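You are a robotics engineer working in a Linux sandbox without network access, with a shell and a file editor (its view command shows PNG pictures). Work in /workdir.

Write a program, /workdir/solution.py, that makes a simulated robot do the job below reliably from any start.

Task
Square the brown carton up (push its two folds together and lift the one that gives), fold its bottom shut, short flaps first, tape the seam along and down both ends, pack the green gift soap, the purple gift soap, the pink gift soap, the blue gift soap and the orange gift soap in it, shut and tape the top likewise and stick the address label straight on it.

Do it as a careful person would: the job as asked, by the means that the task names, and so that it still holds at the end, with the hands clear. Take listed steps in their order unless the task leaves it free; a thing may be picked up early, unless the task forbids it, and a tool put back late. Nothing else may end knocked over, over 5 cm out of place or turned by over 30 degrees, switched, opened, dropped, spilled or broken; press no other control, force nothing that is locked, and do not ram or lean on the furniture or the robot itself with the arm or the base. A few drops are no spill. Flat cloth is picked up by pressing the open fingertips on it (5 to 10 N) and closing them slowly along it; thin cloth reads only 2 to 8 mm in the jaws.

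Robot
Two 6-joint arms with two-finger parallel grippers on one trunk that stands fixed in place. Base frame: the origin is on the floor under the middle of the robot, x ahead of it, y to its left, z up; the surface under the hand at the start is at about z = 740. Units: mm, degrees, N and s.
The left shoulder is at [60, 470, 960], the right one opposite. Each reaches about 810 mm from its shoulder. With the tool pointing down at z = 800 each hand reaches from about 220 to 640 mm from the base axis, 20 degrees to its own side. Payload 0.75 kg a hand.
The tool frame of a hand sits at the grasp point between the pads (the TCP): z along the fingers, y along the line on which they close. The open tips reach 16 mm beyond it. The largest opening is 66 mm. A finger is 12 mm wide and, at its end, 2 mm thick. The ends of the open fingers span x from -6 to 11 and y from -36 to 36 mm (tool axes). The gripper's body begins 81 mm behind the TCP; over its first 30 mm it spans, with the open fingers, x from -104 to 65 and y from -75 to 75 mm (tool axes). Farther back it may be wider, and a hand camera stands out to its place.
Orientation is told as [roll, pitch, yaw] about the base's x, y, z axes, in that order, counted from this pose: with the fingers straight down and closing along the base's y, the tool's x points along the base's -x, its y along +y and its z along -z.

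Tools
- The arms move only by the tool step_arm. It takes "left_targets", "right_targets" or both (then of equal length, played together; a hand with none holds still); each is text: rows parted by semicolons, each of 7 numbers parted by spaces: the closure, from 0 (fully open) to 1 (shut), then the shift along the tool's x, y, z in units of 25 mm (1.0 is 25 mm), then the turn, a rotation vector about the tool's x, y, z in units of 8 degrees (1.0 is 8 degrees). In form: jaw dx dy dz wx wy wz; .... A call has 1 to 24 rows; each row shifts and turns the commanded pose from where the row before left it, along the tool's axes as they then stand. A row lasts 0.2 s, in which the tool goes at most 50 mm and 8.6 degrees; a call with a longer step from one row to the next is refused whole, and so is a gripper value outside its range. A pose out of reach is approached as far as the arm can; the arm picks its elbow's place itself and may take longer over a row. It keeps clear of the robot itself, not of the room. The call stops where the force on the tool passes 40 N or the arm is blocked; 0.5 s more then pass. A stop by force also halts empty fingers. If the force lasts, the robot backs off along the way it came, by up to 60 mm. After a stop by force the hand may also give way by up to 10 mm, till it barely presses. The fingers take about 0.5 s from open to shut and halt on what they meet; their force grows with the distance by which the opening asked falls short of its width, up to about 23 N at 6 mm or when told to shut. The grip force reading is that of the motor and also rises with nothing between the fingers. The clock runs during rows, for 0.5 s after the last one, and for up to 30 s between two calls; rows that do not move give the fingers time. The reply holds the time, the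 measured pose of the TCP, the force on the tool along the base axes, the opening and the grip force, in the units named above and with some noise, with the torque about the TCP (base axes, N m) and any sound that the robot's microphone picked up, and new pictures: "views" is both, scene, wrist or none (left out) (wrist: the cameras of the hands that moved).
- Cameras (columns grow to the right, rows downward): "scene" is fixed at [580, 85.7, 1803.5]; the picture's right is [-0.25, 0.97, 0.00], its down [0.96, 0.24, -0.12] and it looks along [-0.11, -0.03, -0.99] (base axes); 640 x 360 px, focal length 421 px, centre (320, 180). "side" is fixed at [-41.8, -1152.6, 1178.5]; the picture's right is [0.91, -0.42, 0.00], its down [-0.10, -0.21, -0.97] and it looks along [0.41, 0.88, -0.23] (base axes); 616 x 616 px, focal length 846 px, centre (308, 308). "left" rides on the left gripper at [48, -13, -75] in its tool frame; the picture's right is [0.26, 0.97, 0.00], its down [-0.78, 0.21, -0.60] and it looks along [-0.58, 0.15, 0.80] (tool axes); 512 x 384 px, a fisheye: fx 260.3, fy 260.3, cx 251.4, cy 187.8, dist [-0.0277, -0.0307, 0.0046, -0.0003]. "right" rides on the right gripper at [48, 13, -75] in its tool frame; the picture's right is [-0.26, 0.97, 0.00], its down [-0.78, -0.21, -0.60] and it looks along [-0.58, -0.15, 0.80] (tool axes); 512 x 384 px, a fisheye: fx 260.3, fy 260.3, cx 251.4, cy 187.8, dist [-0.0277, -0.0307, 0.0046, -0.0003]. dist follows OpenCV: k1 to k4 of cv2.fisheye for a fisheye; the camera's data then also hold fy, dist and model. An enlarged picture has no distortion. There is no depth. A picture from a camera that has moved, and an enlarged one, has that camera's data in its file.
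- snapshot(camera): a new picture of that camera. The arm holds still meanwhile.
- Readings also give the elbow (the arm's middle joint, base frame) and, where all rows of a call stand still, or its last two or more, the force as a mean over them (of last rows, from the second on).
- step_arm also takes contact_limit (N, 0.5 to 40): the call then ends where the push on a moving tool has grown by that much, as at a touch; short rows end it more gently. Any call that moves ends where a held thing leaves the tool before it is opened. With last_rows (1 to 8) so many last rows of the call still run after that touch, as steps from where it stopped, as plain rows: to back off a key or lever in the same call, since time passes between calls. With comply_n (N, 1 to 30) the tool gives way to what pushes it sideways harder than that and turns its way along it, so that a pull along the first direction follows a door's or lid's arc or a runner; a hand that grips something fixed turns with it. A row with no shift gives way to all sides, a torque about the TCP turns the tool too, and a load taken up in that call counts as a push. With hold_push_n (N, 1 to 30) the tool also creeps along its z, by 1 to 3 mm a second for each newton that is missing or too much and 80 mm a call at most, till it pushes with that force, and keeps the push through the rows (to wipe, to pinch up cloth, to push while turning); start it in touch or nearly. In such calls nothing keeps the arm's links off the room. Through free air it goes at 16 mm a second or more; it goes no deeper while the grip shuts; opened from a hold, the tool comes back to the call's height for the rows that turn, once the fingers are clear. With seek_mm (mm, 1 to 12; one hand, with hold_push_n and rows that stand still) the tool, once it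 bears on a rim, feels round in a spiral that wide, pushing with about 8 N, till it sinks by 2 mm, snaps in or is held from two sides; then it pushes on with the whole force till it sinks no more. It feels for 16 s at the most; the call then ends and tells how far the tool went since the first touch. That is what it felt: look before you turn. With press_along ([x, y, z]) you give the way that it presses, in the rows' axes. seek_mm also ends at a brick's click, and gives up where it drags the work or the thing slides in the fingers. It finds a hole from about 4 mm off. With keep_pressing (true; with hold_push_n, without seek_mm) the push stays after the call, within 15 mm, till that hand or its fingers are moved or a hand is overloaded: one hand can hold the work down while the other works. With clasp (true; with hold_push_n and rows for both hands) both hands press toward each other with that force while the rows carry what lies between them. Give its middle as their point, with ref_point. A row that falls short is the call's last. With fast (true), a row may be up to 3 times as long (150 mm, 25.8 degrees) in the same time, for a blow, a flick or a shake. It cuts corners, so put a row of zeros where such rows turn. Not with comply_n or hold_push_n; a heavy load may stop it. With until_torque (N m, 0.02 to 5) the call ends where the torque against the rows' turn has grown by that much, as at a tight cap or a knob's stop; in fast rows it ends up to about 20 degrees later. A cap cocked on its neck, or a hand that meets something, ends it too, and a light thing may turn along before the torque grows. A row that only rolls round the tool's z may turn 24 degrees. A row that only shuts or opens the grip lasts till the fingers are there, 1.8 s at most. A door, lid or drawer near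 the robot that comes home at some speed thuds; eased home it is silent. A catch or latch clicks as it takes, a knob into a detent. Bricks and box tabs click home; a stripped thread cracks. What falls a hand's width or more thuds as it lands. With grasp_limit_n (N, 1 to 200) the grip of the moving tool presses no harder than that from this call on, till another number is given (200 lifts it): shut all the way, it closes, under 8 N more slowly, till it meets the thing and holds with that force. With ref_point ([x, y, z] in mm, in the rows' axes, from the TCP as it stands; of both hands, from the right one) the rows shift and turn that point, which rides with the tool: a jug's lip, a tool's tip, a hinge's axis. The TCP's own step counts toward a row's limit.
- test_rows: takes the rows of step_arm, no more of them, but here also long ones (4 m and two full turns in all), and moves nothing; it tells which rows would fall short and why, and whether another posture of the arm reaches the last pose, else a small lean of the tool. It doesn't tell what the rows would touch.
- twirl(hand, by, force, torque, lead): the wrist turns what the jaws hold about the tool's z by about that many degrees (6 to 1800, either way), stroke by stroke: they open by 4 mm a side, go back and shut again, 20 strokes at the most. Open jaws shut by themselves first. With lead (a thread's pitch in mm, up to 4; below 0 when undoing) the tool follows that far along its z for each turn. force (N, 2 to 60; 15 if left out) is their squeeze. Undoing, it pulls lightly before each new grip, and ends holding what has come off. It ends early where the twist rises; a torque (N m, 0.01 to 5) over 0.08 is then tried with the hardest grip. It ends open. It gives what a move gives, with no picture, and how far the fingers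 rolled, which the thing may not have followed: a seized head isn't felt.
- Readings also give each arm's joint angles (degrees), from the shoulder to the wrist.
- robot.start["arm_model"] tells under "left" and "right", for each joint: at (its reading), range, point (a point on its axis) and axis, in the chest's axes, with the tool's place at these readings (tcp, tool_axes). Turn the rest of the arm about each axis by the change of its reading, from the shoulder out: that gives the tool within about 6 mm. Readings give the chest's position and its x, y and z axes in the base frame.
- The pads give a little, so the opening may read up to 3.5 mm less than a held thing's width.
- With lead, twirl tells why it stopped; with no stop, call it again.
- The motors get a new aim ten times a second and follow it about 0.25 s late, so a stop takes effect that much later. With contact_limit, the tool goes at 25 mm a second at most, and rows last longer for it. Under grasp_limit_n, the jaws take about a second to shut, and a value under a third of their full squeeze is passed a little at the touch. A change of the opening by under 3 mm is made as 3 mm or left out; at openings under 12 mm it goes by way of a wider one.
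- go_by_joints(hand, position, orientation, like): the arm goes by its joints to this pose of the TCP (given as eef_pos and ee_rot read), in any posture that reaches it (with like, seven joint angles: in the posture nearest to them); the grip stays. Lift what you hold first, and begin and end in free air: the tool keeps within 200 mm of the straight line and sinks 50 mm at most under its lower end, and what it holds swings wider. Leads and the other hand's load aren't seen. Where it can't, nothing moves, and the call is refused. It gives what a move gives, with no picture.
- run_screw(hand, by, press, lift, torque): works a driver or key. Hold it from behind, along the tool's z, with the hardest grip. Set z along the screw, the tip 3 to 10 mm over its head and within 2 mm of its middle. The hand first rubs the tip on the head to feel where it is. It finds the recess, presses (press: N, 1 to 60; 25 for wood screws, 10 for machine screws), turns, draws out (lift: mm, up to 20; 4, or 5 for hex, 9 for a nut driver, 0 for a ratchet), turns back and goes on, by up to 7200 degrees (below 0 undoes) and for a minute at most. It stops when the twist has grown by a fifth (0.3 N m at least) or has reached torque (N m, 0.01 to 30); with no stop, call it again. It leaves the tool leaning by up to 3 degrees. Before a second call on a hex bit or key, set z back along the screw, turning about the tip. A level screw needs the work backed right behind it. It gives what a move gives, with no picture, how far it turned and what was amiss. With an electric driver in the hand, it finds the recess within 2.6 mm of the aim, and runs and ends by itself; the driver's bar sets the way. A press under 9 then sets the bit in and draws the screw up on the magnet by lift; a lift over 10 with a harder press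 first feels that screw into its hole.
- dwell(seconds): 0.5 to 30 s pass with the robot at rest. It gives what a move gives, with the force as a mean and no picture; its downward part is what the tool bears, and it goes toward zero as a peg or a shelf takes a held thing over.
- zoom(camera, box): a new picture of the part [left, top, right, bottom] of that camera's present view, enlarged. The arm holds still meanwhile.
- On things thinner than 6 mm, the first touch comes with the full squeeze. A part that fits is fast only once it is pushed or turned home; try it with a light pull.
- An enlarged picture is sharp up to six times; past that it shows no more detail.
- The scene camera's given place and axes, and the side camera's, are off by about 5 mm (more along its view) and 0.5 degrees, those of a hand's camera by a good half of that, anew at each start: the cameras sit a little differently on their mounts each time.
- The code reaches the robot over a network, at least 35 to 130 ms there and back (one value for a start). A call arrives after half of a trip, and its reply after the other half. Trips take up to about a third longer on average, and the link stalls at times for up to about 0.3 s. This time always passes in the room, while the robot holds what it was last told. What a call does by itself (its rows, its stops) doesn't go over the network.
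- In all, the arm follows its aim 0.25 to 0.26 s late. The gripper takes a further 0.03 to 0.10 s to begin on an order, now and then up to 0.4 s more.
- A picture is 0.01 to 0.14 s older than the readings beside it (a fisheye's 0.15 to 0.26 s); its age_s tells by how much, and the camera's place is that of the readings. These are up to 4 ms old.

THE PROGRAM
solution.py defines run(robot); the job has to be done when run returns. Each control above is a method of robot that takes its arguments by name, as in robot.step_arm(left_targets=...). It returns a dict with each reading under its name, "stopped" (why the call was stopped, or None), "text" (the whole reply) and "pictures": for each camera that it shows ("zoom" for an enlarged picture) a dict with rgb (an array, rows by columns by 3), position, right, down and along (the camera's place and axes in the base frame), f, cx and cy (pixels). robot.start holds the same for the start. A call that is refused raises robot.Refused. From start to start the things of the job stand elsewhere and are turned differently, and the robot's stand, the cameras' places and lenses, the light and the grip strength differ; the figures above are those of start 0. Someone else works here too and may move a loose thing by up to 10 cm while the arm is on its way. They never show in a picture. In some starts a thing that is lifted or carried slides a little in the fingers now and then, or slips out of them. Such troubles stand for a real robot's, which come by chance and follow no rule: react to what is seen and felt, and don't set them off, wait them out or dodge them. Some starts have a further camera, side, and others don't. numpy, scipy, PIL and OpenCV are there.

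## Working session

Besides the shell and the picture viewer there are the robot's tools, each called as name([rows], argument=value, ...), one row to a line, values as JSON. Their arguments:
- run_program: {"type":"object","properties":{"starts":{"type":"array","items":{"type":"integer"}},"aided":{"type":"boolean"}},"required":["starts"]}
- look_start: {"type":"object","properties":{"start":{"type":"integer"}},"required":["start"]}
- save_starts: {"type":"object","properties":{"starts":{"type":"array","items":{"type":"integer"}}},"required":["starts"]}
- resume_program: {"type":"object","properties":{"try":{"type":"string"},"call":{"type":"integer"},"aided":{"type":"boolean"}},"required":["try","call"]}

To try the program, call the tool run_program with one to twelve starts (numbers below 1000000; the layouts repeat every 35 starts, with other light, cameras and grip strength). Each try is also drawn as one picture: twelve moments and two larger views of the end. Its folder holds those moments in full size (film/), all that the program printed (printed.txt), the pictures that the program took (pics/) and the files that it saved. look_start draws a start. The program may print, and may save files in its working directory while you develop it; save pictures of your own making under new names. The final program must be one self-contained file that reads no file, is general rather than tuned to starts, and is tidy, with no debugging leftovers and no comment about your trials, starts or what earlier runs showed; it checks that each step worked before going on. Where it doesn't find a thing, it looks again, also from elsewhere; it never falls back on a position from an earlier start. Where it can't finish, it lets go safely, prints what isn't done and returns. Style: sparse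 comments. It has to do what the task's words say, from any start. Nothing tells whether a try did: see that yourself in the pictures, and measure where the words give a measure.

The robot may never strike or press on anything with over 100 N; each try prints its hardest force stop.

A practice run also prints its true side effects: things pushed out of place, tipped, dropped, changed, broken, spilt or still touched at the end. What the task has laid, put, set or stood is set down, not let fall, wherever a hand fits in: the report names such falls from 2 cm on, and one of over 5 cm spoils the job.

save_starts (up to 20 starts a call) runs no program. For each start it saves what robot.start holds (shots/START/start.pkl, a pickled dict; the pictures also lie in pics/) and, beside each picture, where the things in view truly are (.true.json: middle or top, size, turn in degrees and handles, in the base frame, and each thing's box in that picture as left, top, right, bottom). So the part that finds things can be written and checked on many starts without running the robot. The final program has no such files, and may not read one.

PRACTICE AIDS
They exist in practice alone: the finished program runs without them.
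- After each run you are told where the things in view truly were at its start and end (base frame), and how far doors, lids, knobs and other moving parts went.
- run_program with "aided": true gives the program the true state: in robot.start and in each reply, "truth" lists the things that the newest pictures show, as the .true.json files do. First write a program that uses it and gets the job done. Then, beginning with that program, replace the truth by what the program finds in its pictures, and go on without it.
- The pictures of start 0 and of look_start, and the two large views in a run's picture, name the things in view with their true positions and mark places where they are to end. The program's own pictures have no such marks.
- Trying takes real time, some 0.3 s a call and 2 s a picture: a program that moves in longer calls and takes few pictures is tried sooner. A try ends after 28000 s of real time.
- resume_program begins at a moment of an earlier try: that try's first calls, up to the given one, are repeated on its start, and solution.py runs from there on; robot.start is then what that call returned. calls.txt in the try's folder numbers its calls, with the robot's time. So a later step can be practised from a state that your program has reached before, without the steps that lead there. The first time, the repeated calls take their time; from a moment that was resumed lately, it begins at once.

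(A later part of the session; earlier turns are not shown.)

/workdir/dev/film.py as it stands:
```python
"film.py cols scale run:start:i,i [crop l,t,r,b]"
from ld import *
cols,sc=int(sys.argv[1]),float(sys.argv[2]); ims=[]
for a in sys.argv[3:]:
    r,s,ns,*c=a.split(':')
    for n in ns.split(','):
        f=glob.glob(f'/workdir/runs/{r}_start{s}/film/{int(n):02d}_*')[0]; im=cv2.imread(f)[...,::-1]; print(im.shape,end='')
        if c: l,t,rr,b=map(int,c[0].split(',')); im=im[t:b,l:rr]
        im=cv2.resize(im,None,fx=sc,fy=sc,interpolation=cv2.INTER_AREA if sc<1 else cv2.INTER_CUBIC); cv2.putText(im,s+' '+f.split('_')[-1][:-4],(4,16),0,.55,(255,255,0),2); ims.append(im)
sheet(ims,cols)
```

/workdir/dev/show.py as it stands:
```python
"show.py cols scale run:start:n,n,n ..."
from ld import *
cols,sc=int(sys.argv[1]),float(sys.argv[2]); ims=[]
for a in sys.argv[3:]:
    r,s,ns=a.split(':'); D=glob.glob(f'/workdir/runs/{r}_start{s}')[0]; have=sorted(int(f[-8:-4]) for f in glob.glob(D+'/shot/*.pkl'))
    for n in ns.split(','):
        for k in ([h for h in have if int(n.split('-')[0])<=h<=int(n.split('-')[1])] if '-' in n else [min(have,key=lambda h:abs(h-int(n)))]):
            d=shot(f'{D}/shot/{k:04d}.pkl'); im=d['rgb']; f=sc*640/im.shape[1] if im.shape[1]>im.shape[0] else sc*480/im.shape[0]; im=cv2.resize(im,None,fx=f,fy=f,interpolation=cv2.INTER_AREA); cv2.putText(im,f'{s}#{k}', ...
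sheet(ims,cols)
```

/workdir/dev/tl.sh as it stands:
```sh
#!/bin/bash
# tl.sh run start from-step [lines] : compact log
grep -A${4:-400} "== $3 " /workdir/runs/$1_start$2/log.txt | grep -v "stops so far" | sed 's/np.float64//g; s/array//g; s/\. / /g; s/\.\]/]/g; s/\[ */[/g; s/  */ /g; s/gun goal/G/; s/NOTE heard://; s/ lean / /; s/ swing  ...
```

View /workdir/v/a.png

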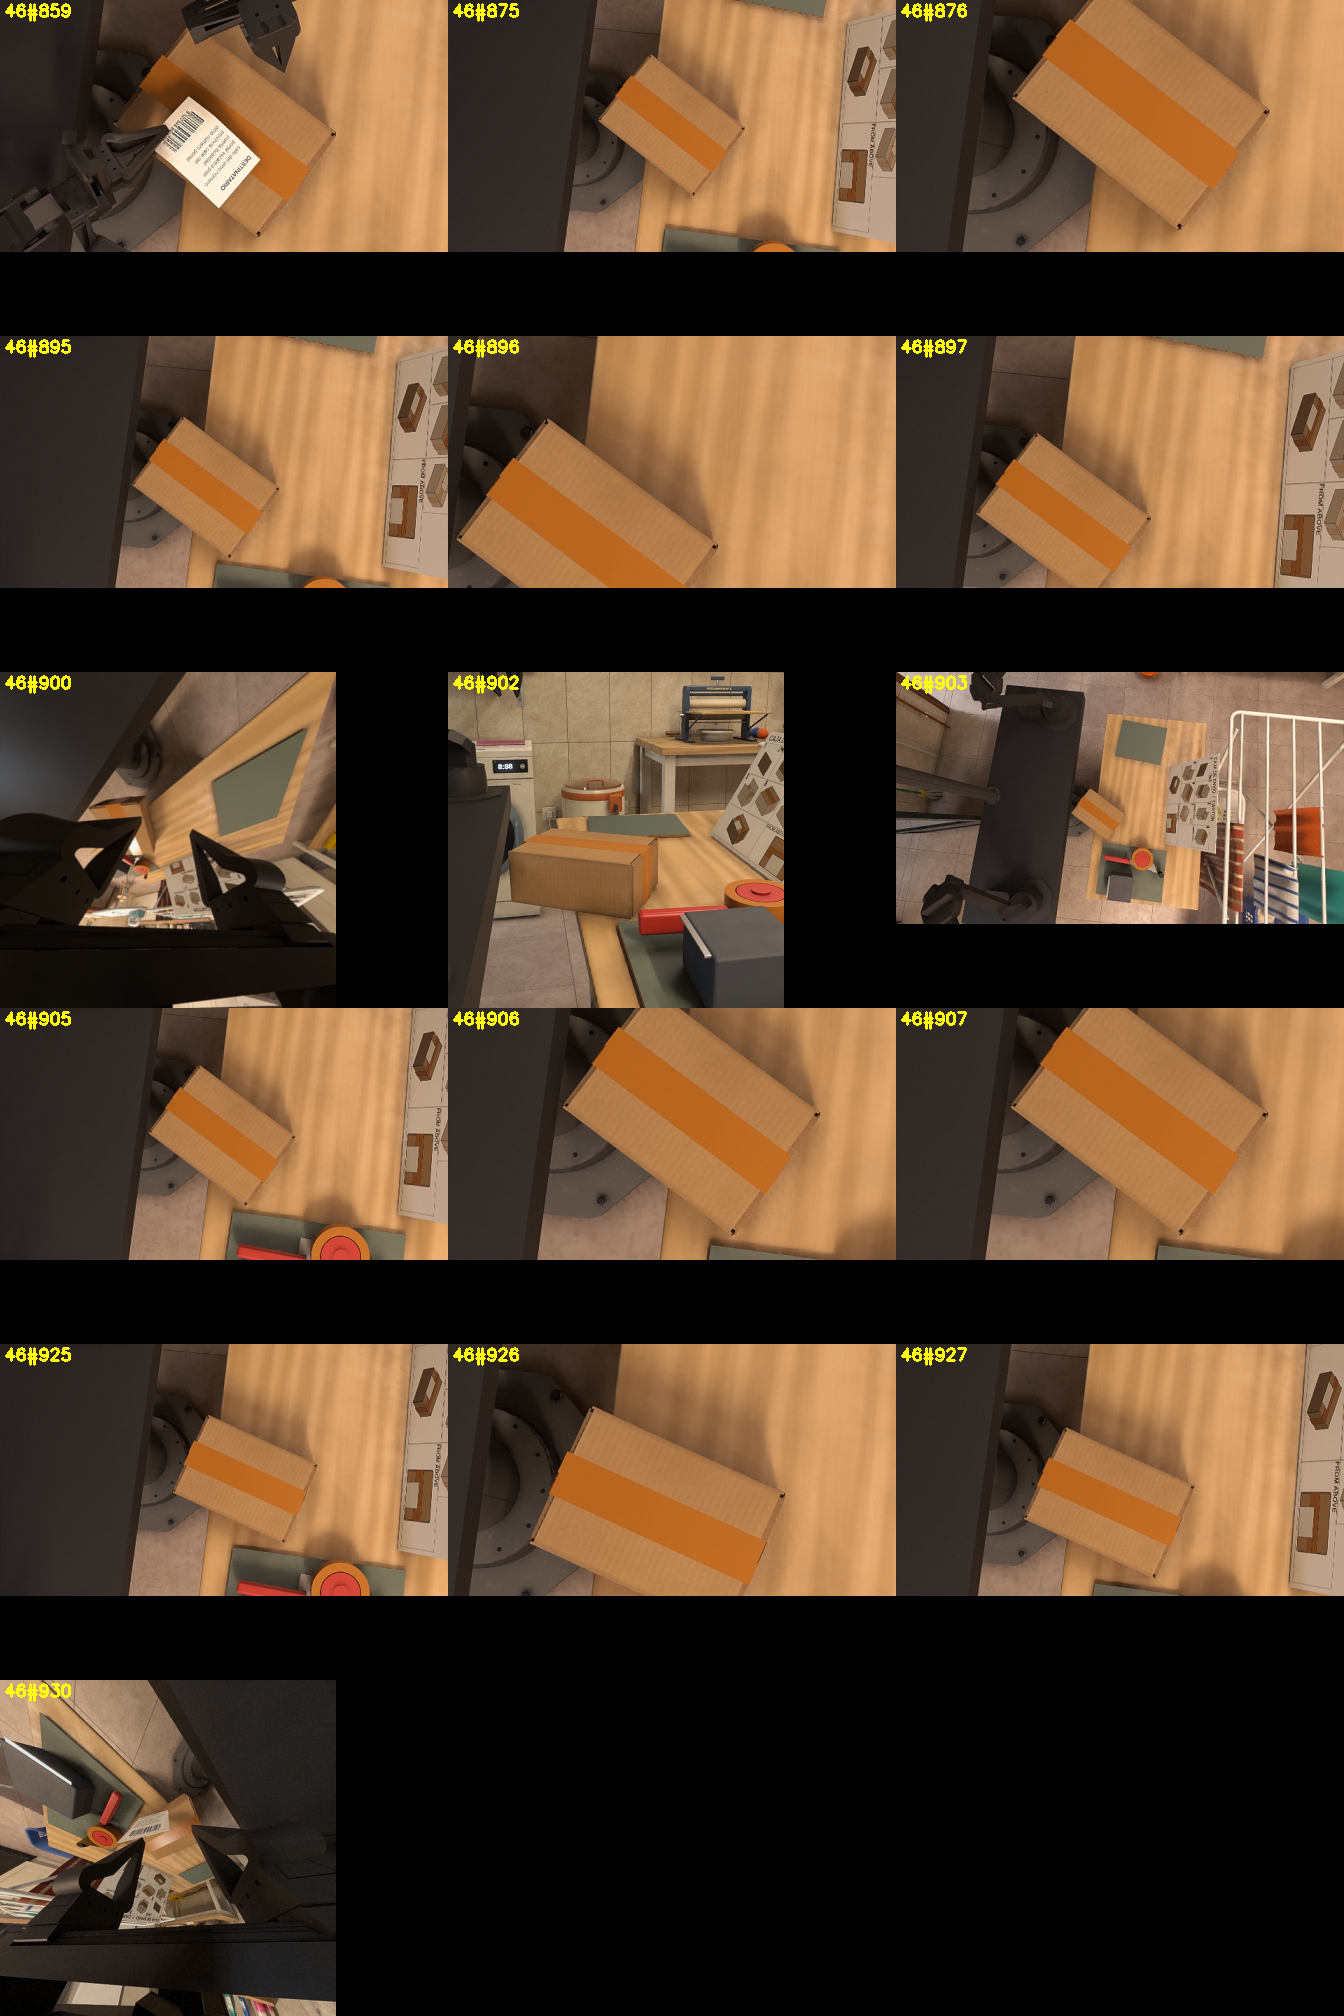

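```bash
cd /workdir && dev/tl.sh 128 43 0 400 | grep -v "^#[0-9]* *rip\|^#[0-9]*  *rip" | head -90
```

```text
#0 == 0 find the things t0 real0
#42 label (([-2., 37]), (-1.0))
#44 look lying [488 79 1 2 0 0 0 0] moved [68 -21 1] w? b[? ? ? ?] t[? ? ? ?]
#46 zero [1.8 0.2 0.3 -2.3 -3.3 -5 ] [-0.4 -0.2 0.2 -0.2 1.1 1.3] bounds 262 -186 266 Thing(middle=([638 , 4.2, 740 ]), angle=(1.0)) n 10
#46 == 1 square the carton t79 real83
#65 look lying [476 105 -1 2 0 0 0 0] moved [6 -3 -1] true-est [-0.1 6.7 -1.1] w2 b[0 0 -0 0] t[? 0 ? ?]
#80 look lying [472 108 0 2 0 0 0 0] moved [2 0 0] true-est [-0.9 7 -1.1] w2 b[0 0 -0 0] t[? 0 ? ?]
#95 felt left 21.7/5 20.1/5 19.1/5 18.0/5 15.2/4 14.0/6 12.1/5 11.7/5 11.7/10 11.6/10 11.1/12
#108 end pin lz743
#109 look lying [473 107 0 2 0 0 0 0] moved [1 -1 0] true-est [-1 7.1 -1.1] w2 b[0 0 -0 0] t[? ? 0 ?]
#128 felt right 17.9/3 17.0/5 14.6/4 12.2/4 10.9/4 10.0/5 6.4/4 5.1/5 3.2/5 2.4/5 2.1/4 2.0/11
#146 lift dip41 14/3.4 16/3.4/-1,-2 17/3.3/-1,0 17/3.4/-3,-2 17/3.4/-4,-2 18/3.3/-6,-3 18/3.3/-6,-4 16/2.7/-8,-5 15/2.7/-12,-10 16/2.7/-13,-16 16/2.7/
#147  thud
#149 look lying [445 98 -25 84 0 0 0 0] moved [-29 -10 -25] true-est [21.8 10.8 29.2] w80 b[1 1 -2 1] t[? ? 0 ?]
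#149 == 2 stand it bottom up t261 real311
#149 TROUBLE the left hand cannot reach [342 219 978] and on ['stand_up:1379', 'approach:394', 'travel:391', 'posture:385'] l[116 754 1244] gap0.0 r[2
#151 w? b[? ? ? ?] t[? ? ? ?]
#153 look lying [452 113 -25 78 3 -4 5 12] moved [7 15 0] w? b[? ? ? ?] t[? ? ? ?]
#153 TROUBLE the left hand cannot reach [345 226 978] and on ['stand_up:1379', 'approach:394', 'travel:391', 'posture:385'] l[116 754 1244] gap0.0 r[2
#155 w? b[? ? ? ?] t[? ? ? ?]
#157 look lying [455 118 -25 76 5 -1 5 -27] moved [3 6 0] w? b[? ? ? ?] t[? ? ? ?]
#166 gap 2.5 N 28.8 lag [1.9 2.1 -1.8]
#166 TROUBLE the left wrist cannot turn that way ['stand_up:1385', 'go:405', 'move:1944', 'move:398'] l[379 191 894] gap2.5 r[291 -632 1142] gap66.0
#168 w? b[-0 1 1 0] t[? 0 ? 0]
#169 gap 2.5 N 29.4 lag [1.9 2.1 -1.8]
#175 felt left 150.8/6 149.4/11 147.9/12 146.3/14 145.0/15 143.5/19
#180 look lying [465 122 -25 75 4 -2 5 -33] moved [11 4 0] true-est [-8.6 -2.6 1.7] w? b[-0 1 1 1] t[? 0 ? 0]
#187 gap 2.5 N 28.9 lag [0.3 -0.2 1.9]
#196 look on its [395 -56 52 81 0 0 -1 3] moved [10 -7 0] true-est [0.9 3.3 -1 ] -8 w81 b[-0 1 1 -0] t[? 0 ? 0]
#196 == 3 fold the bottom's short flaps t391 real507
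#222 followed 21 l at [88 20 -40] lag [0 0 1] push [2 -1 -3] r at [-86 20 -40] lag [-3 0 1] push [-2 1 -4]
#227 look on its [395 -54 51 87 72 113 -1 0] moved [0 1 -2] true-est [-0.7 2.8 -1 ] -2 w87 b[97 96 -2 -2] t[0 ? ? ?]
#227 == 4 fold the bottom's long flaps t444 real575
#254 followed 20 l at [21 25 7] lag [-1 4 -2] push [-2 -2 -6] r at [23 -30 6] lag [-3 1 -1] push [0 -3 -6]
#258 look on its [395 -55 49 87 85 85 50 55] moved [0 -1 -2] true-est [0.7 3.4 -1 ] -2 w88 b[90 90 52 52] t[? ? 2 ?]
#258 == 5 tape the bottom t494 real639
#269 followed 6 l at [92 -1 8] lag [-0 1 -3] push [-3 0 -10]
#271 end hold_shut lz918
#276 glance (([6., 1]), 0)
#288 gap 22.9 N 11.1 lag [-0.3 -0.1 0.2]
#291 gap 21.7 N 28.3 lag [2 -1.2 5.5]
#292 end take_gun lz918 rz882
#295 see -1 [-1 -1 0 -0 2] 0.59 goal [-141 6 -47] [-142 6 -51] F0 g21.7 true [-146 10 -50] [-1 -0 -0] tls -50 3 -4
#296 see -1 [-1 -1 0 -1 2] 0.61 goal [-141 6 -48] [-143 6 -52] F0 g21.7 true [-146 10 -50] [-1 -0 -0] tls -50 3 -4
#305 FORCE r 30 [29 -2 -9] [5 45 62 67 75 -42] ['stroke', 'stroke', 'land']
#306 FORCE r 29 [28 -2 -8] [5 45 62 67 75 -42] ['stroke', 'stroke', 'land']
#307 see -1 [-1 -3 0 -0 2] 0.61 goal [-119 -1 -45] [-119 2 -43] F5 g22.0 true [-122 4 -46] [-0 -3 1] tls -50 3 -3
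#310 stroke (-1, -46, -2, 2) True 2 goal [-119 -0 -2] [-117 2 1] F5 g22.0 true [-121 6 -1] [-1 -2 2] tls -50 3 -3
#312 see 0 [-1 -1 0 1 2] 0.48 goal [-95 5 35] [-88 7 35] F0 g22.0 true [-97 16 31] [-2 1 4] tls -22 0 -6
#323 see 0 [-1 -0 0 0 2] 0.49 goal [-95 2 14] [-101 0 14] F5 g22.0 true [-101 6 17] [-1 2 -0] tls -23 0 -4
#326 stroke (0, -97, 30, 4) True 5 goal [30 3 14] [21 1 12] F5 g22.0 true [25 -2 18] [0 0 -3] tls -23 1 1
#334 see 0 [-2 -2 0 0 3] 0.46 goal [27 7 12] [18 6 10] F5 g22.0 true [24 8 17] [-2 2 -1] tls -22 2 -2
#337 stroke (0, 30, 102, 2) True 2 goal [102 3 10] [92 2 9] F5 g22.0 true [98 1 18] [-2 1 -3] tls -24 1 -1
#339 see 0 [-1 1 0 4 0] 0.40 goal [103 2 35] [101 0 32] F0 g22.0 true [105 -2 36] [-1 -1 -3] tls -24 1 0
#341 see 1 [-1 1 0 4 2] 0.51 goal [140 5 -15] [142 5 -16] F0 g22.0 true [147 2 -12] [-2 0 -1] tls 54 12 5
#352 see 1 [-2 7 0 4 2] 0.39 goal [133 3 -11] [131 12 -4] F6 g22.9 true [136 3 -2] [-1 4 -4] tls 54 11 4
#356 FORCE r 28 [-5 27 -6] [99 43 56 -73 84 31] ['lift', 'go', 'trim']
#357 see 1 [1 8 0 4 1] 0.42 goal [137 -12 -10] [140 -9 -11] F0 g23.2 true [145 -9 -8] [-2 5 -4] tls 55 7 7
#368 see 1 [-1 7 0 4 4] 0.44 goal [132 4 -8] [132 7 -5] F4 g22.9 true [137 -3 -4] [-2 4 -4] tls 56 7 7
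#373 FORCE r 28 [-4 26 -10] [99 48 57 -73 83 34] ['lift', 'go', 'trim']
#374 FORCE r 28 [-4 26 -7] [99 48 57 -73 83 34] ['lift', 'go', 'trim']
#376 see 1 [0 8 0 4 3] 0.44 goal [138 -9 -9] [136 -11 -16] F0 g22.9 true [140 -16 -12] [-2 5 -4] tls 56 5 7
#379 FORCE r 28 [-5 27 -6] [99 43 57 -74 83 31] ['lift', 'go', 'trim']
#387 see 1 [-1 7 0 4 4] 0.45 goal [132 1 -8] [132 7 -5] F5 g22.9 true [137 -1 -4] [-1 5 -4] tls 55 8 6
#395 see 1 [1 8 0 4 3] 0.44 goal [138 -11 -9] [137 -10 -13] F0 g23.2 true [141 -14 -10] [-1 4 -5] tls 55 5 7
#400 FORCE r 27 [-5 26 -6] [98 42 58 -74 82 30] ['stroke', 'land', 'roll']
#406 see 1 [-1 8 0 4 4] 0.42 goal [132 2 -8] [132 8 -5] F6 g23.2 true [136 -2 -3] [-1 5 -4] tls 56 8 6
#411 see 1 [1 8 0 4 3] 0.44 goal [138 -14 -9] [140 -13 -11] F0 g23.2 true [144 -16 -8] [-1 4 -4] tls 56 5 7
#416 FORCE r 28 [-5 27 -6] [98 43 57 -73 83 29] ['stroke', 'land', 'roll']
#422  snap
#429 gap 22.0 N 9.1 lag [1.2 -2.7 0.9]
#432 end put_gun
#432 TROUBLE the roller has missed the carton ['tape:1454', 'run_tape:2020', 'run_tape:1519', 'stroke:2053'] l[309 572 1147] gap0.0 r[419 -264 922] ga
#434 w89 b[90 90 88 ?] t[0 ? -1 ?]
#438 look on its [418 -73 69 88 90 90 90 90] moved [23 -17 21] w89 b[90 90 88 88] t[? ? -1 ?]
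#449 followed 5 l at [96 -7 7] lag [-4 7 -2] push [1 2 0]
#451 end hold_shut lz916
#456 glance (([5., 1]), 0)
#468 gap 23.2 N 10.9 lag [-1 0.2 0.2]
#471 gap 21.7 N 29.2 lag [-0.4 1.2 3.1]
#472 end take_gun lz916 rz888
#475 see -1 [0 0 0 -1 -2] 0.47 goal [-141 -3 -46] [-142 1 -48] F0 g21.7 true [-145 3 -45] [0 -0 -1] tls -37 23 -19
#476 see -1 [0 0 0 -0 -2] 0.50 goal [-142 -2 -46] [-142 1 -48] F0 g21.7 true [-145 3 -45] [0 -0 -1] tls -37 23 -19
#480 FORCE r 28 [26 1 -9] [4 49 58 78 73 -65] ['lift', 'go', 'trim']
#487 see -1 [0 -1 0 -0 -3] 0.47 goal [-117 -0 -42] [-116 -4 -42] F5 g22.0 true [-119 -4 -40] [1 -2 -1] tls -42 21 -16
#488 FORCE r 32 [31 0 -8] [5 48 57 78 76 -61] ['stroke', 'stroke', 'roll']
#489 FORCE r 30 [29 1 -6] [5 45 58 78 76 -59] ['stroke', 'stroke', 'roll']
#493 FORCE r 29 [28 0 -8] [4 46 57 79 73 -57] ['lift', 'go', 'trim']
#495 see -1 [0 -1 0 -1 -2] 0.49 goal [-137 -0 -43] [-139 -1 -47] F0 g22.0 true [-142 1 -45] [1 -1 -0] tls -39 21 -20
#506 see -1 [0 -1 0 -0 -3] 0.46 goal [-115 1 -42] [-115 1 -38] F7 g22.0 true [-120 5 -36] [-0 -1 1] tls -41 21 -17
```

```bash
cd /workdir && diff bak/126/c_pic.py f/c_pic.py; diff bak/126/h_job.py f/h_job.py | head -150
```

```text
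67c67
<         data = self.rig.call("zoom", camera=arm.name, box=[76, 30, 436, 300])["pictures"]["zoom"]
---
>         data = self.rig.call("zoom", camera=arm.name, box=[56, 0, 456, 300])["pictures"]["zoom"]
60,61c60,65
<     def splay(self):
<         """Break in the creases of the long flaps, which are too stiff to fold without shifting the carton."""
---
>     def break_in(self):
>         """The long flaps are too stiff at first to be folded without shifting the carton."""
>         self.splay((62, -20, 10), (58, 30, 30), SPLAYED)
> 
>     def splay(self, left, right, outcome):
>         """Take each long flap in a hand and bend it outward through these angles."""
62a67,68
>         angles = {arm: (-now * (abs(now) > 12), *later)
>                   for arm, now, later in zip(self.rig.arms, box.flaps[2:], (left, right))}
65,66c71
<             out = np.interp(stage, range(4), (0, 62, -20, 10) if arm is self.left else (0, 58, 30, 30))
<             swing = turn(box.u, -arm.side * out)
---
>             swing = turn(box.u, -arm.side * np.interp(stage, range(len(left) + 1), angles[arm]))
81,84c86,89
<         for stage in range(3):
<             bend(stage, stage + 1)
<             self.rig.wait(2 if stage < 2 else .5)
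<         self.rig.move({arm: [To(jaw=.45)] * 3 + [pose(arm, 3, 115)] for arm in self.rig.arms})
---
>         for stage in range(1, len(left) + 1):
>             bend(stage - 1, stage)
>             self.rig.wait(2 if stage < len(left) else .5)
>         self.rig.move({arm: [To(jaw=.45)] * 3 + [pose(arm, len(left), 115)] for arm in self.rig.arms})
88c93
<         self.look(box.folded(*SPLAYED), flaps=(8, 8, 20, 20))
---
>         self.look(box.folded(*box.flaps[:2], *outcome), flaps=(8, 8, 20, 20))
92a98,113
>         """After a slip the soap may lie lower, beside its board, or in the carton already."""
>         self.rig.tuck()
>         box, depth = self.carton, 7 if colour in self.inside_without else 2
>         inside = self.eye.close_up(box.top, 300).colours(grid(box.at(0, 0, -50), box.angle, 60, 95, 3))
>         inside = np.log(cv2.blur(inside, (3, 3)) + 10)
>         change = norm(inside - self.inside_without.setdefault(colour, inside), axis=2)
>         try:
>             self.find_soap(colour)
>         except Trouble:
>             if np.mean(change > .4) < .05:
>                 raise
>         else:
>             self.put_soap(colour, depth)
>         del self.soaps[colour]
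> 
>     def put_soap(self, colour, depth):
100c121
<         grip, dip = self.take_soap(colour, way)
---
>         grip, dip = self.take_soap(colour, depth, way)
105c126,129
<             arm.move(above(753 + rise + 29 * cos(lean) + 25 * sin(abs(lean)) + 39 * sin(75 - dip)), speed=50)
---
>             with suppress(Trouble):
>                 arm.lower(above(753 + rise + 29 * cos(lean) + 25 * sin(abs(lean)) + 39 * sin(75 - dip)))
>             if arm.at[2] > box.top[2] + 8:
>                 raise Trouble(f"the {colour} soap does not go into the carton")
116,117c140
<         del self.soaps[colour]
<         self.look(box.folded(*SPLAYED), flaps=8)
---
>         self.look(box.folded(0, 0, *SPLAYED), flaps=8)
119,120c142,143
<     def take_soap(self, colour, way):
<         arm, soap = self.left, self.find_soap(colour)
---
>     def take_soap(self, colour, depth, way):
>         arm, soap = self.left, self.soaps[colour]
122c145
<         grip, dip = self.soap_grip(soap, way)
---
>         grip, dip = self.soap_grip(soap, depth, way)
124,125c147
<         picture = self.eye.glance(arm)
<         seen = refined(picture, soap, SOAP, 14, 12)
---
>         seen = refined(self.eye.glance(arm), soap, SOAP, 14, 12)
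131,133c153,155
<         arm.grip(1, rows=6, grasp_limit_n=12)
<         if not 43 < arm.gap < 55:
<             raise Trouble(f"the {colour} soap is not in the jaws")
---
>         arm.grip(1, rows=6, grasp_limit_n=16)
>         if not 48 < arm.gap < 55:
>             raise Trouble(f"the {colour} soap is not well in the jaws")
138c160
<         """The soap that lies nearest to where this one was seen last."""
---
>         """The soap on the table that lies nearest to where this one was seen last."""
141,142c163,164
<             soaps = [soap for soap in find_soaps(picture, near, 150)
<                      if all(norm(soap.middle - other) > 12 for other in others)]
---
>             soaps = [soap for soap in find_soaps(picture, near, 270) if not self.carton.roof(soap.middle[None], -8).any()
>                      and all(norm(soap.middle - other) > 12 for other in others)]
146d167
<         self.rig.tuck()
148d168
<         return self.soaps[colour]
150c170
<     def soap_grip(self, soap, way):
---
>     def soap_grip(self, soap, depth, way):
153c173
<             return To(soap.at(0, 0, -2), aim(azimuth, dip) @ turn(vec(1, 0, 0), side), 0)
---
>             return To(soap.at(0, 0, -depth), aim(azimuth, dip) @ turn(vec(1, 0, 0), side), 0)
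172a193,195
>         begun = self.carton.flaps[2] > 35 and self.carton.flaps[:2].min() > 45
>         if not begun and self.carton.flaps[2:].max() > -15:
>             self.splay((50, 22), (47, 26), (-21, -27))
174,177c197
<         if box.flaps[2] < 25 or box.flaps[:2].min() < 45:
<             for arm, angle in zip(self.rig.arms, box.flaps[2:]):
<                 if angle > -18:
<                     self.open_long_flap(arm, angle)
---
>         if not begun:
184c204,205
<             left.approach(pose(left, 35, 50, 15), pose(left, 85, 50), back=UP * 70)
---
>             left.approach(pose(left, 20, 50, 18), pose(left, 85, 50), back=UP * 70)
>             self.rig.follow({left: [pose(left, 40, 50), pose(left, 56, 50)]})
192,201d212
<     def open_long_flap(self, arm, angle):
<         """If it leans in at all, it bars the short flaps."""
<         box = self.carton
<         way = [To(box.at(20, -arm.side * SHORT, -2) + flap_point(arm.side * box.n, stage, length, off),
<                   aim(box.angle + 90 - 90 * arm.side, 80), 1)
<                for stage, length, off in ((angle, 62 + max(angle, 0) / 2, -28), (0, 60, -8), (-20, 60, -8), (-40, 58, -8))]
<         arm.approach(*way, back=UP * 60)
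<         self.rig.follow({arm: way[1:]}, tries=1)
<         arm.move(way[2].pushing(ZERO), way[2].by(UP * 70))
< 
302c313
< SPLAYED = (0, 0, -4, -29)
---
> SPLAYED = (-4, -29)
```

```bash
cd /workdir && grep -E "^#14[4-9]" runs/128_start43/log.txt | cut -c1-330; sed -n 138,149p runs/128_start43/calls.txt; ls runs/128_start43/film; grep -h "thud" runs/12[0-8]_*/log.txt | wc -l;  grep -B3 "thud" runs/12[0-8]_*/log.txt | grep -E "thud|==|lift" | cut -c1-100; cd dev; python3 show.py 3 .7 128:43:109,149,150,151,153,180
```

```text
#146 lift dip41 14/3.4 16/3.4/-1,-2 17/3.3/-1,0 17/3.4/-3,-2 17/3.4/-4,-2 18/3.3/-6,-3 18/3.3/-6,-4 16/2.7/-8,-5 15/2.7/-12,-10 16/2.7/-13,-16 16/2.7/-16,-17
#147 NOTE heard: thud
#149 look lying [445  98 -25  84   0   0   0   0] moved [-29 -10 -25] true-est [21.8 10.8 29.2] w80 b[1 1 -2 1] t[? ? 0 ?]
#149 == 2 stand it bottom up t261 real311
#149 TROUBLE the left hand cannot reach [342. 219. 978.] and on ['stand_up:1379', 'approach:394', 'travel:391', 'posture:385'] l[ 116.  754. 1244.] gap0.0 r[ 291. -632. 1142.] gap66.0
138 227.1 s step_arm
139 229.0 s step_arm
140 230.8 s step_arm
141 232.7 s step_arm
142 234.2 s step_arm
143 246.8 s dwell
144 249.8 s step_arm
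145 251.3 s step_arm
146 253.9 s step_arm
147 259.4 s step_arm
148 260.8 s step_arm
149 260.9 s zoom
00_0s.png
01_48s.png
02_84s.png
03_144s.png
04_229s.png
05_363s.png
06_505s.png
07_693s.png
08_817s.png
09_992s.png
10_1106s.png
11_1220s.png
6
runs/123_start41/log.txt:#208 NOTE heard: thud
runs/123_start41/log.txt:#263 NOTE heard: thud
runs/124_start63/log.txt:#343 NOTE heard: snap, thud
runs/126_start35/log.txt-#625 == 10 pack the purple soap t1042 real1327
runs/126_start35/log.txt:#637 NOTE heard: thud
runs/128_start40/log.txt-#514 == 13 pack the orange soap t857 real1081
runs/128_start40/log.txt:#529 NOTE heard: thud
runs/128_start43/log.txt-#146 lift dip41 14/3.4 16/3.4/-1,-2 17/3.3/-1,0 17/3.4/-3,-2 17/3.4/-4,-2 1
runs/128_start43/log.txt:#147 NOTE heard: thud
```

View /workdir/v/a.png

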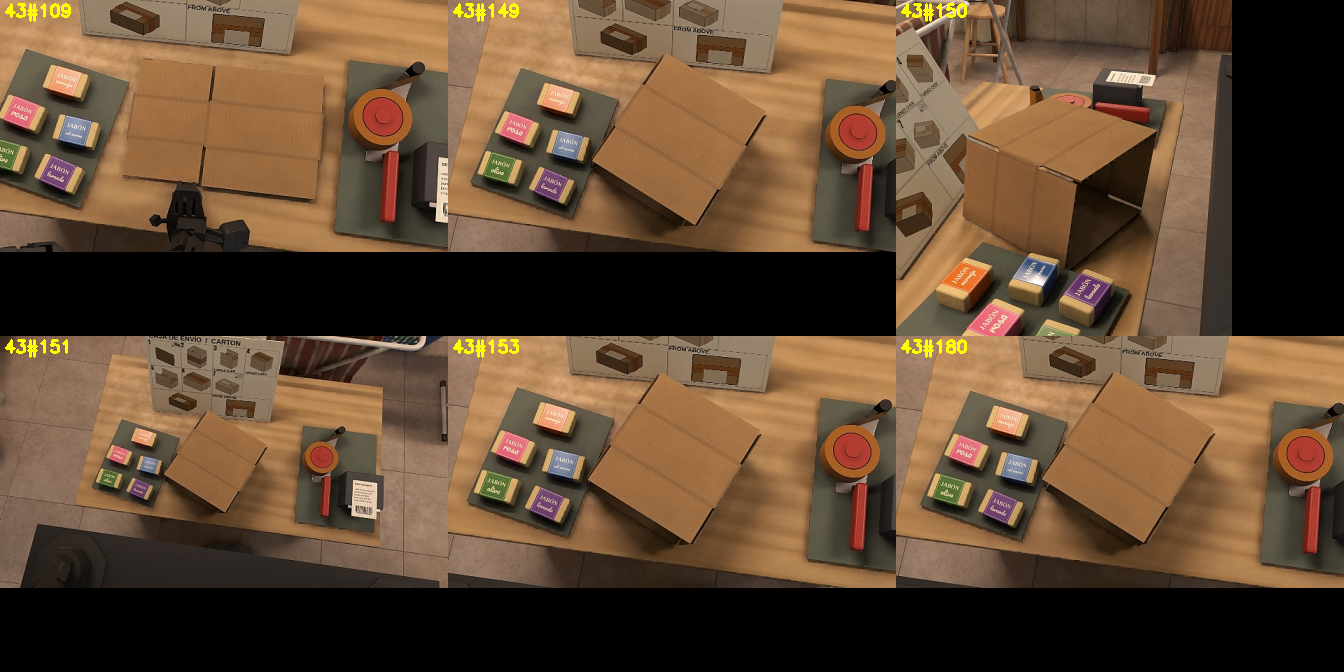

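```bash
cd /workdir/dev && python3 film.py 2 1 128:43:4; diff ../bak/126/g_job.py ../f/g_job.py | grep -n "shift"; cd ..; grep -A3 "lift dip" runs/12[468]_*/log.txt | grep "look lying" | sed 's/runs.//; s/.log.txt//' | cut -c1-140
```

```text
(400, 640, 3)124_start103-#145 look lying [482 179  -1  94   0   0   0   0] moved [1 0 0] true-est [ 4.2 -0.4  0.3] w93 b[2 0 -0 -1] t[? ? ? 0]
124_start35-#131 look lying [442  70  -5  90   0   0   0   0] moved [-31   3  -5] true-est [23.5 -1.4 29. ] w? b[2 0 -2 1] t[? ? 1 0]
124_start44-#130 look lying [446  52  -1  87   0   0   0   0] moved [-33  -5   1] true-est [-13.3   7.3  -0. ] w? b[? 1 1 -1] t[? 0 1 0]
124_start50-#129 look lying [466  23   1  92   0   0   0   0] moved [0 7 0] true-est [-2.9 -1.7  0.1] w92 b[2 0 -0 -0] t[? ? ? 0]
124_start51-#119 look lying [452 124   2  92   0   0   0   0] moved [0 3 0] true-est [-0.5 -1.6  0.2] w? b[? 0 -0 -0] t[? 0 0 -1]
124_start54-#118 look lying [443 177  -1  86   0   0   0   0] moved [-30  11   0] true-est [14.2 -6.4 26.5] w91 b[? 0 -2 2] t[-0 ? 1 ?]
124_start60-#123 look lying [454 118   4  98   0   0   0   0] moved [4 1 4] true-est [2.2 2.7 1. ] w93 b[1 0 -0 -0] t[? ? ? 0]
124_start63-#128 look lying [394 -26  -8  88   0   0   0   0] moved [-75   3  -8] true-est [48.1  3.6 28.5] w? b[2 0 -2 -1] t[? ? 1 0]
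124_start66-#130 look lying [471 112  -1  86   0   0   0   0] moved [ -1 -19   0] true-est [ 2.2  5.6 -1.4] w78 b[0 1 -0 -1] t[? ? ? 0]
124_start97-#124 look lying [450 -26   0  92   0   0   0   0] moved [-1  6  0] true-est [-2.3  3.   0.1] w? b[? 0 -0 -0] t[? 0 0 -1]
126_start35-#127 look lying [475  72  -1  93   0   0   0   0] moved [0 0 0] true-est [ 3.  -1.2  0.2] w? b[2 0 -0 -0] t[? ? 1 0]
126_start36-#134 look lying [424 -14   3  87   0   0   0   0] moved [-37  -8   3] true-est [ 2.1 -9.2  0.5] w88 b[1 0 1 -0] t[? ? ? 0]
126_start37-#140 look lying [385  36   0  88   0   0   0   0] moved [-88 -30   1] true-est [76.8 35.4 59.5] w92 b[2 0 -2 1] t[-0 ? 1 ?]
126_start38-#135 look lying [461 108  -3  87   0   0   0   0] moved [ 4 18  0] true-est [-2.1 -7.3  0. ] w? b[2 1 -0 -1] t[? ? 0 0]
126_start45-#132 look lying [439 -31   2  88   0   0   0   0] moved [-35  -5   3] true-est [-4.8 -2.   0.5] w? b[1 0 1 -0] t[? ? 1 0]
126_start47-#133 look lying [389  -5  -8  90   0   0   0   0] moved [-82   0  -8] true-est [49.8  1.2 28.5] w91 b[2 0 -2 2] t[? ? 1 -1]
126_start48-#139 look lying [477  -7  -2  92   0   0   0   0] moved [2 4 0] true-est [-4.   4.7  0.1] w? b[2 1 -0 -1] t[? ? 1 0]
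126_start63-#132 look lying [396 -26  -7  88   0   0   0   0] moved [-73   5  -7] true-est [47.1  0.1 28.5] w? b[2 0 -2 -1] t[? ? 1 0]
126_start67-#128 look lying [443  86  -7  91   0   0   0   0] moved [1 3 0] true-est [-0.   1.3  0.1] w? b[? 1 -0 -1] t[? 0 -0 -1]
126_start69-#163 look lying [424  71   8   2   0   0   0   0] moved [-2  3  0] true-est [ 1.6 -3.6 -1.7] w? b[? 0 -0 -1] t[? 0 0 -1]
126_start69-#296 look lying [424  73   8   2   5 -12  -2   8] moved [-2  3  0] true-est [ 1.8 -3.7 -1.5] w? b[? -1 -0 -1] t[? 0 0 -1]
126_start69-#378 look lying [444 192   5  11   7  -7   0   1] moved [ 15 121  -4] true-est [ 2.5 -4.4 -1.2] w? b[? -0 1 -1] t[? ? 0 -1]
126_start97-#133 look lying [367 -25  -6  91   0   0   0   0] moved [-83   6  -6] true-est [45.9  1.9 27. ] w? b[? 0 -2 2] t[? 0 0 -1]
126_start99-#176 look lying [441  20   8  80   0   0   0   0] moved [ 1 -3  0] true-est [-1.9 -6.   0.2] w? b[-1 0 0 1] t[? 0 ? -0]
128_start39-#133 look lying [480 121   0  93   0   0   0   0] moved [4 4 1] true-est [-1.2 -0.4  0.3] w93 b[2 0 -0 -0] t[-0 ? ? ?]
128_start40-#132 look lying [478  80  -1  92   0   0   0   0] moved [2 5 1] true-est [6.3 1.1 0.1] w? b[2 0 -0 -1] t[? ? 1 0]
128_start43-#149 look lying [445  98 -25  84   0   0   0   0] moved [-29 -10 -25] true-est [21.8 10.8 29.2] w80 b[1 1 -2 1] t[? ? 0 ?]
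128_start46-#124 look lying [472 136   0  85   0   0   0   0] moved [ 0 24  1] true-est [ 0.2 -4.7  0.1] w93 b[2 0 -0 -1] t[-0 ? ? ?]
128_start49-#148 look lying [429 127 -12  85   0   0   0   0] moved [-47  19 -12] true-est [27.3 -5.8 25.6] w? b[2 -0 -2 4] t[? ? 1 0]
128_start52-#143 look lying [474 148   0  85   0   0   0   0] moved [ 1 21  0] true-est [-0.8 -8.4  0.1] w? b[2 0 -0 -1] t[? ? 1 0]
128_start53-#132 look lying [457  73  -1  96   0   0   0   0] moved [ 0 -3  0] true-est [5.9 0.2 0.6] w92 b[2 0 -0 -1] t[-0 ? ? ?]
128_start56-#124 look lying [470  92   0  91   0   0   0   0] moved [-1  5  0] true-est [ 0.  -1.1  0. ] w93 b[2 -0 -0 -1] t[-0 ? ? ?]
128_start58-#131 look lying [442 105  -2  90   0   0   0   0] moved [-32  -5  -1] true-est [14.4  3.9 28. ] w? b[? 0 -2 2] t[? 0 1 0]
128_start63-#130 look lying [399 -27  -7  88   0   0   0   0] moved [-70   4  -7] true-est [44.9  3.  28. ] w? b[2 0 -2 -1] t[? ? 1 0]
128_start69-#156 look lying [406  51   6  88   0   0   0   0] moved [-25 -14  -3] true-est [20.8  8.5 28. ] w? b[? 0 -2 -1] t[? -0 1 -1]
128_start99-#159 look lying [440  33   8  11   0   0   0   0] moved [-3  4  0] true-est [-2.  -4.9 -0.8] w? b[-0 0 -0 0] t[? -0 0 ?]
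128_start99-#239 look lying [439  27   8  11   0   0   0   0] moved [-3  2  1] true-est [-2.2 -4.9 -0.7] w? b[-0 0 -0 1] t[? -0 ? -0]
128_start99-#373 look lying [446  28   7  93   0   0   0   0] moved [2 3 0] true-est [-2.5 -3.5  0.2] w? b[2 0 -0 -0] t[? ? 0 -0]
```

```bash
cd /workdir/dev && python3 show.py 3 .8 128:43:337,341,352,357,368,376,406,411,433
```

```text
(no output)
```

View /workdir/v/a.png

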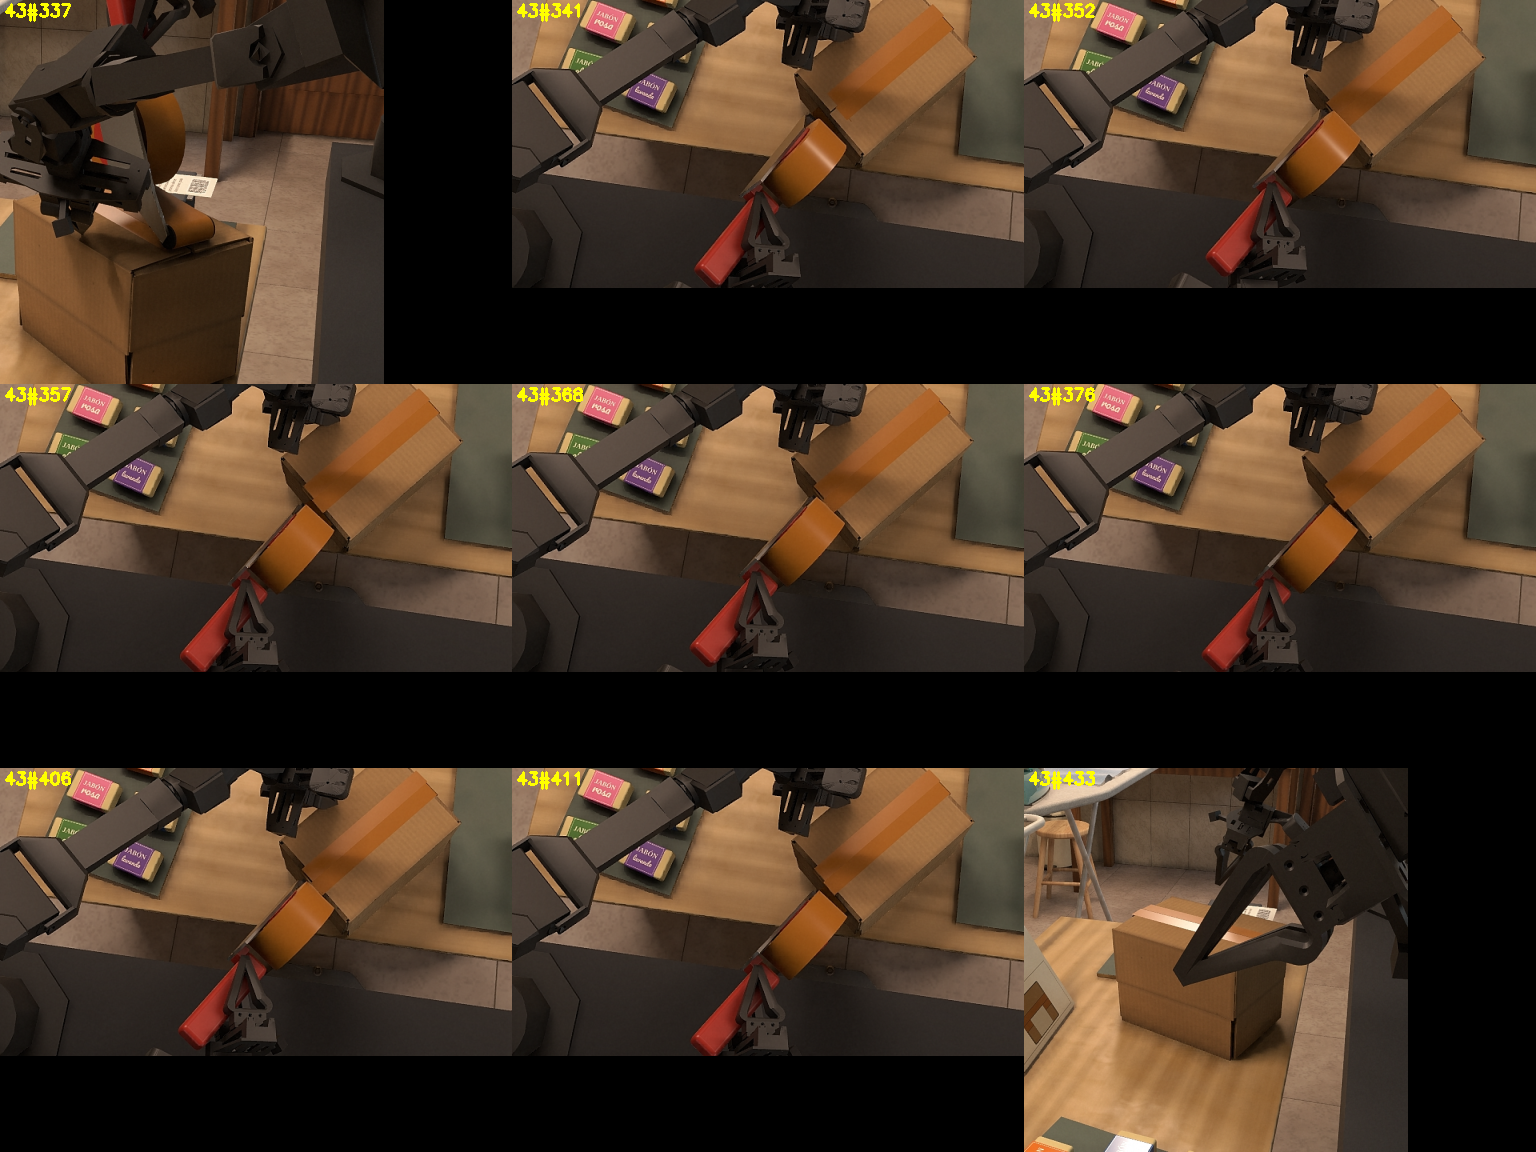

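```bash
cd /workdir/dev && cat t_snd.py t_last2.py; python3 t_snd.py B 128 | cut -c1-220
```

```text
import re,sys,glob
for D in sorted(sum((glob.glob(f'/workdir/runs/{r}_start*') for r in sys.argv[2:]),[])):
    out=''; st=''
    for l in open(D+'/log.txt'):
        if ' look ' in l: st='B' if 'on its' in l else 'T'
        if 'end take_gun' in l: out=D.split('/')[-1].replace('_start',' ')+' '+st+l.split()[0]
        if not out: continue
        if 'heard' in l: out+=' '+''.join(w[0] for w in l.split('heard:')[1].replace(',',' ').split())
        m=re.search(r'true \[([^\]]*)\]',l)
        if m and ' F0' not in l:
            B=[int(float(v)) for v in m[1].split()]; face=l.split()[2].strip('(,'); t=l.split('tls')[1].split()
            out+=' [%d,%d%s]'%(B[2] if face!='0' else B[0],B[1],' t'+t[0]+'w'+t[2] if face=='-1' and 'stroke' in l else '')+(' |' if 'stroke' in l else '')
        if 'ends' in l or 'TROUBLE' in l:
            if st in sys.argv[1]: print(out[:210]+(' !' if 'TROU' in l else ''))
            out=''
import re,sys,glob,pickle,numpy as np
for D in sorted(sum((glob.glob(f'/workdir/runs/{r}_start*') for r in sys.argv[1:]),[])):
    L=open(D+'/log.txt').read().split('\n'); off=np.zeros(3); first=True; out=[]
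    for i,l in enumerate(L):
        if ' look ' in l:
            box=[float(v) for v in re.findall(r'\[([^\]]*)\]',l)[0].split()]; st='B' if 'on its' in l else 'T'
            if 'true-est' in l: off=np.array([float(v) for v in re.search(r'true-est \[([^\]]*)\]',l)[1].split()])
        if ' see -1' in l: first=True
        if first and ' see 1 ' in l and ' F0' not in l and 'true' in l:
            n=int(l.split()[0][1:]); T={t['name'].replace('brown carton ',''):t for t in pickle.load(open(f'{D}/shot/{n:04d}.pkl','rb'))['truth']}
            rips=0; nxt=''
            for k in L[i+1:]:
                if ' see ' in k or ' stroke ' in k: nxt=k; break
                rips+=k.count('rip')*('heard' in k)
            if ' see ' in nxt and ' F0' not in nxt: continue
            first=False
            B=[np.array([float(v) for v in b.split()]) for b in re.findall(r'\[([^\]]*)\]',l)]
            a=np.radians(box[2]); nn=np.array([np.cos(a),np.sin(a),0]); u=np.array([-nn[1],nn[0],0]); C=np.array([box[0]+off[0],box[1]+off[1],0]); X=C+u*B[3][0]+nn*B[3][1]
            c=np.array(T['inside']['top']) if 'inside' in T else C*np.nan
            out.append('%s %s box(%.0f,%.0f) n%.0f +%d'%(st,re.search(r'F\d+',l)[0],(c-C)@u,(c-C)@nn,(X-c)@nn,rips))
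    print(D.split('/')[-1].replace('_start',' '),' | '.join(out))
128 39 B#243 [-44,-2] r r [-2,1 t-49w-3] | r [-95,-2] rr rr [27,-4] | [27,0] r r [97,-1] | r r [-17,-11] r r [-57,-3] | s
128 40 B#251 [-49,3] r r [-6,4 t-49w-3] | r [-103,-5] r rr [16,0] | [18,3] r r [88,7] | r [-12,-6] r r [-60,5] | s
128 43 B#292 [-46,4] r r [-1,6 t-50w-3] | r [-101,6] rr rr [25,-2] | [24,8] r r [98,1] | r [-2,3] [-4,-3] [-4,-1] [-3,-2] s !
128 43 B#472 [-40,-4] [-36,5] [-36,4] [-5,1 t-38w-14] | !
128 43 B#621 [-42,2] [-40,0] r r [-2,3 t-42w-7] | r [-101,-7] rr rr [28,-2] | [29,-2] r r [97,-4] | r [7,3] s !
128 46 B#232 [-43,3] r r [1,1 t-51w-2] | r [-102,-5] rr rr [19,0] | [20,-3] r r [91,0] | r [-11,-6] r r [-59,1] | s
128 49 B#263 [-45,2] r r [0,2 t-50w-3] | [-102,5] sr rr s [-96,4] rr rr [16,3] | [19,-1] r r [90,-1] | r [-15,-2] r r [-63,3] | s
128 49 B#394 [-52,0] [-49,2] [-47,3] [-8,8 t-45w-6] | [-95,6] rr s [-91,7] r rr s [-88,6] r rr [25,-2] | r s !
128 49 B#556 [-50,2] r r [-6,8 t-50w-1] | r r [-90,8] rr rr [33,5] | [35,0] r r [100,0] | r [-11,1] r [-68,2] | s
128 52 B#255 [-42,0] r r [3,1 t-50w-3] | r [-121,-7] r s !
128 52 B#338 [-41,-1] r r [12,-1 t-52w0] | [-101,2] rr rrr [22,1] | [23,-7] r r [92,3] | [-15,-1] s [-11,-1] [-10,-1] r [-60,-4] | s
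128 52 B#487 [-41,2] r r [4,2 t-51w-0] | r [-103,1] rr rr [20,-6] | [21,-7] r r [93,1] | r [-13,1] r r [-58,3] | s
128 53 B#250 [-51,-4] r [-45,2] r [-47,1] r [-13,-3 t-48w-3] | [-120,-16] [-95,6] s [-90,11] [-86,6] [-90,7] [17,12] | !
128 53 B#473 [-50,1] r [-47,-2] r r [-9,0 t-48w1] | [-92,5] r rr s r r [-87,-6] r rr [24,2] | [26,3] rr r [91,0] | r [-19,-3] r [-64,2] | s
128 53 B#623 [-50,-2] r [-47,-3] r [-51,-1] [-12,1 t-49w-1] | [-82,1] sr s [-88,1] r s [-88,7] [21,10] | !
128 53 B#786 [-54,-4] r r [-14,-4 t-48w-3] | [-90,1] rr rr [23,2] | [25,2] r [36,8] r r [100,8] | r [-17,-4] r r [-61,1] | s
128 56 B#233 [-41,4] r r [4,5 t-51w-3] | r [-98,1] rr rr [22,-2] | [25,-5] r r [91,6] | r [-14,-2] r r [-58,1] | s
128 58 B#239 [-44,1] r r [-4,0 t-49w-1] | r [-105,0] rr rr [29,1] | [31,0] r r [105,0] | r [-4,-11] s !
128 58 B#362 [-46,0] [-46,9] [-45,10] [-10,-1 t-37w-8] | [-102,3] !
128 63 B#239 [-49,5] r r [-7,3 t-50w-2] | r [-99,2] rr rr [21,-2] | r [22,-2] r r [89,0] | r [-9,3] r r [-59,4] | s
128 69 B#272 [-46,-3] r r [-5,-2 t-48w-3] | r r [-84,-8] rr rr [34,-11] | [36,-11] r r [41,-3] r [97,-6] | s r [-12,-3] r r [-61,-1] | s
128 69 B#406 [-47,-2] r [-9,-2 t-46w-3] | r [-93,-7] rr rr [28,-5] | [31,-8] r r [100,-6] | r [-13,-8] [-19,7] r [-16,9] r [-18,5] r [-64,4] | s
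128 99 B#489 [-45,0] r r [-1,-2 t-50w-2] | r [-102,1] rr rr [27,1] | [27,5] r r [100,4] | r [-13,6] [-13,-8] [-13,-8] [-13,-11] r r [-62,-10] | s
```

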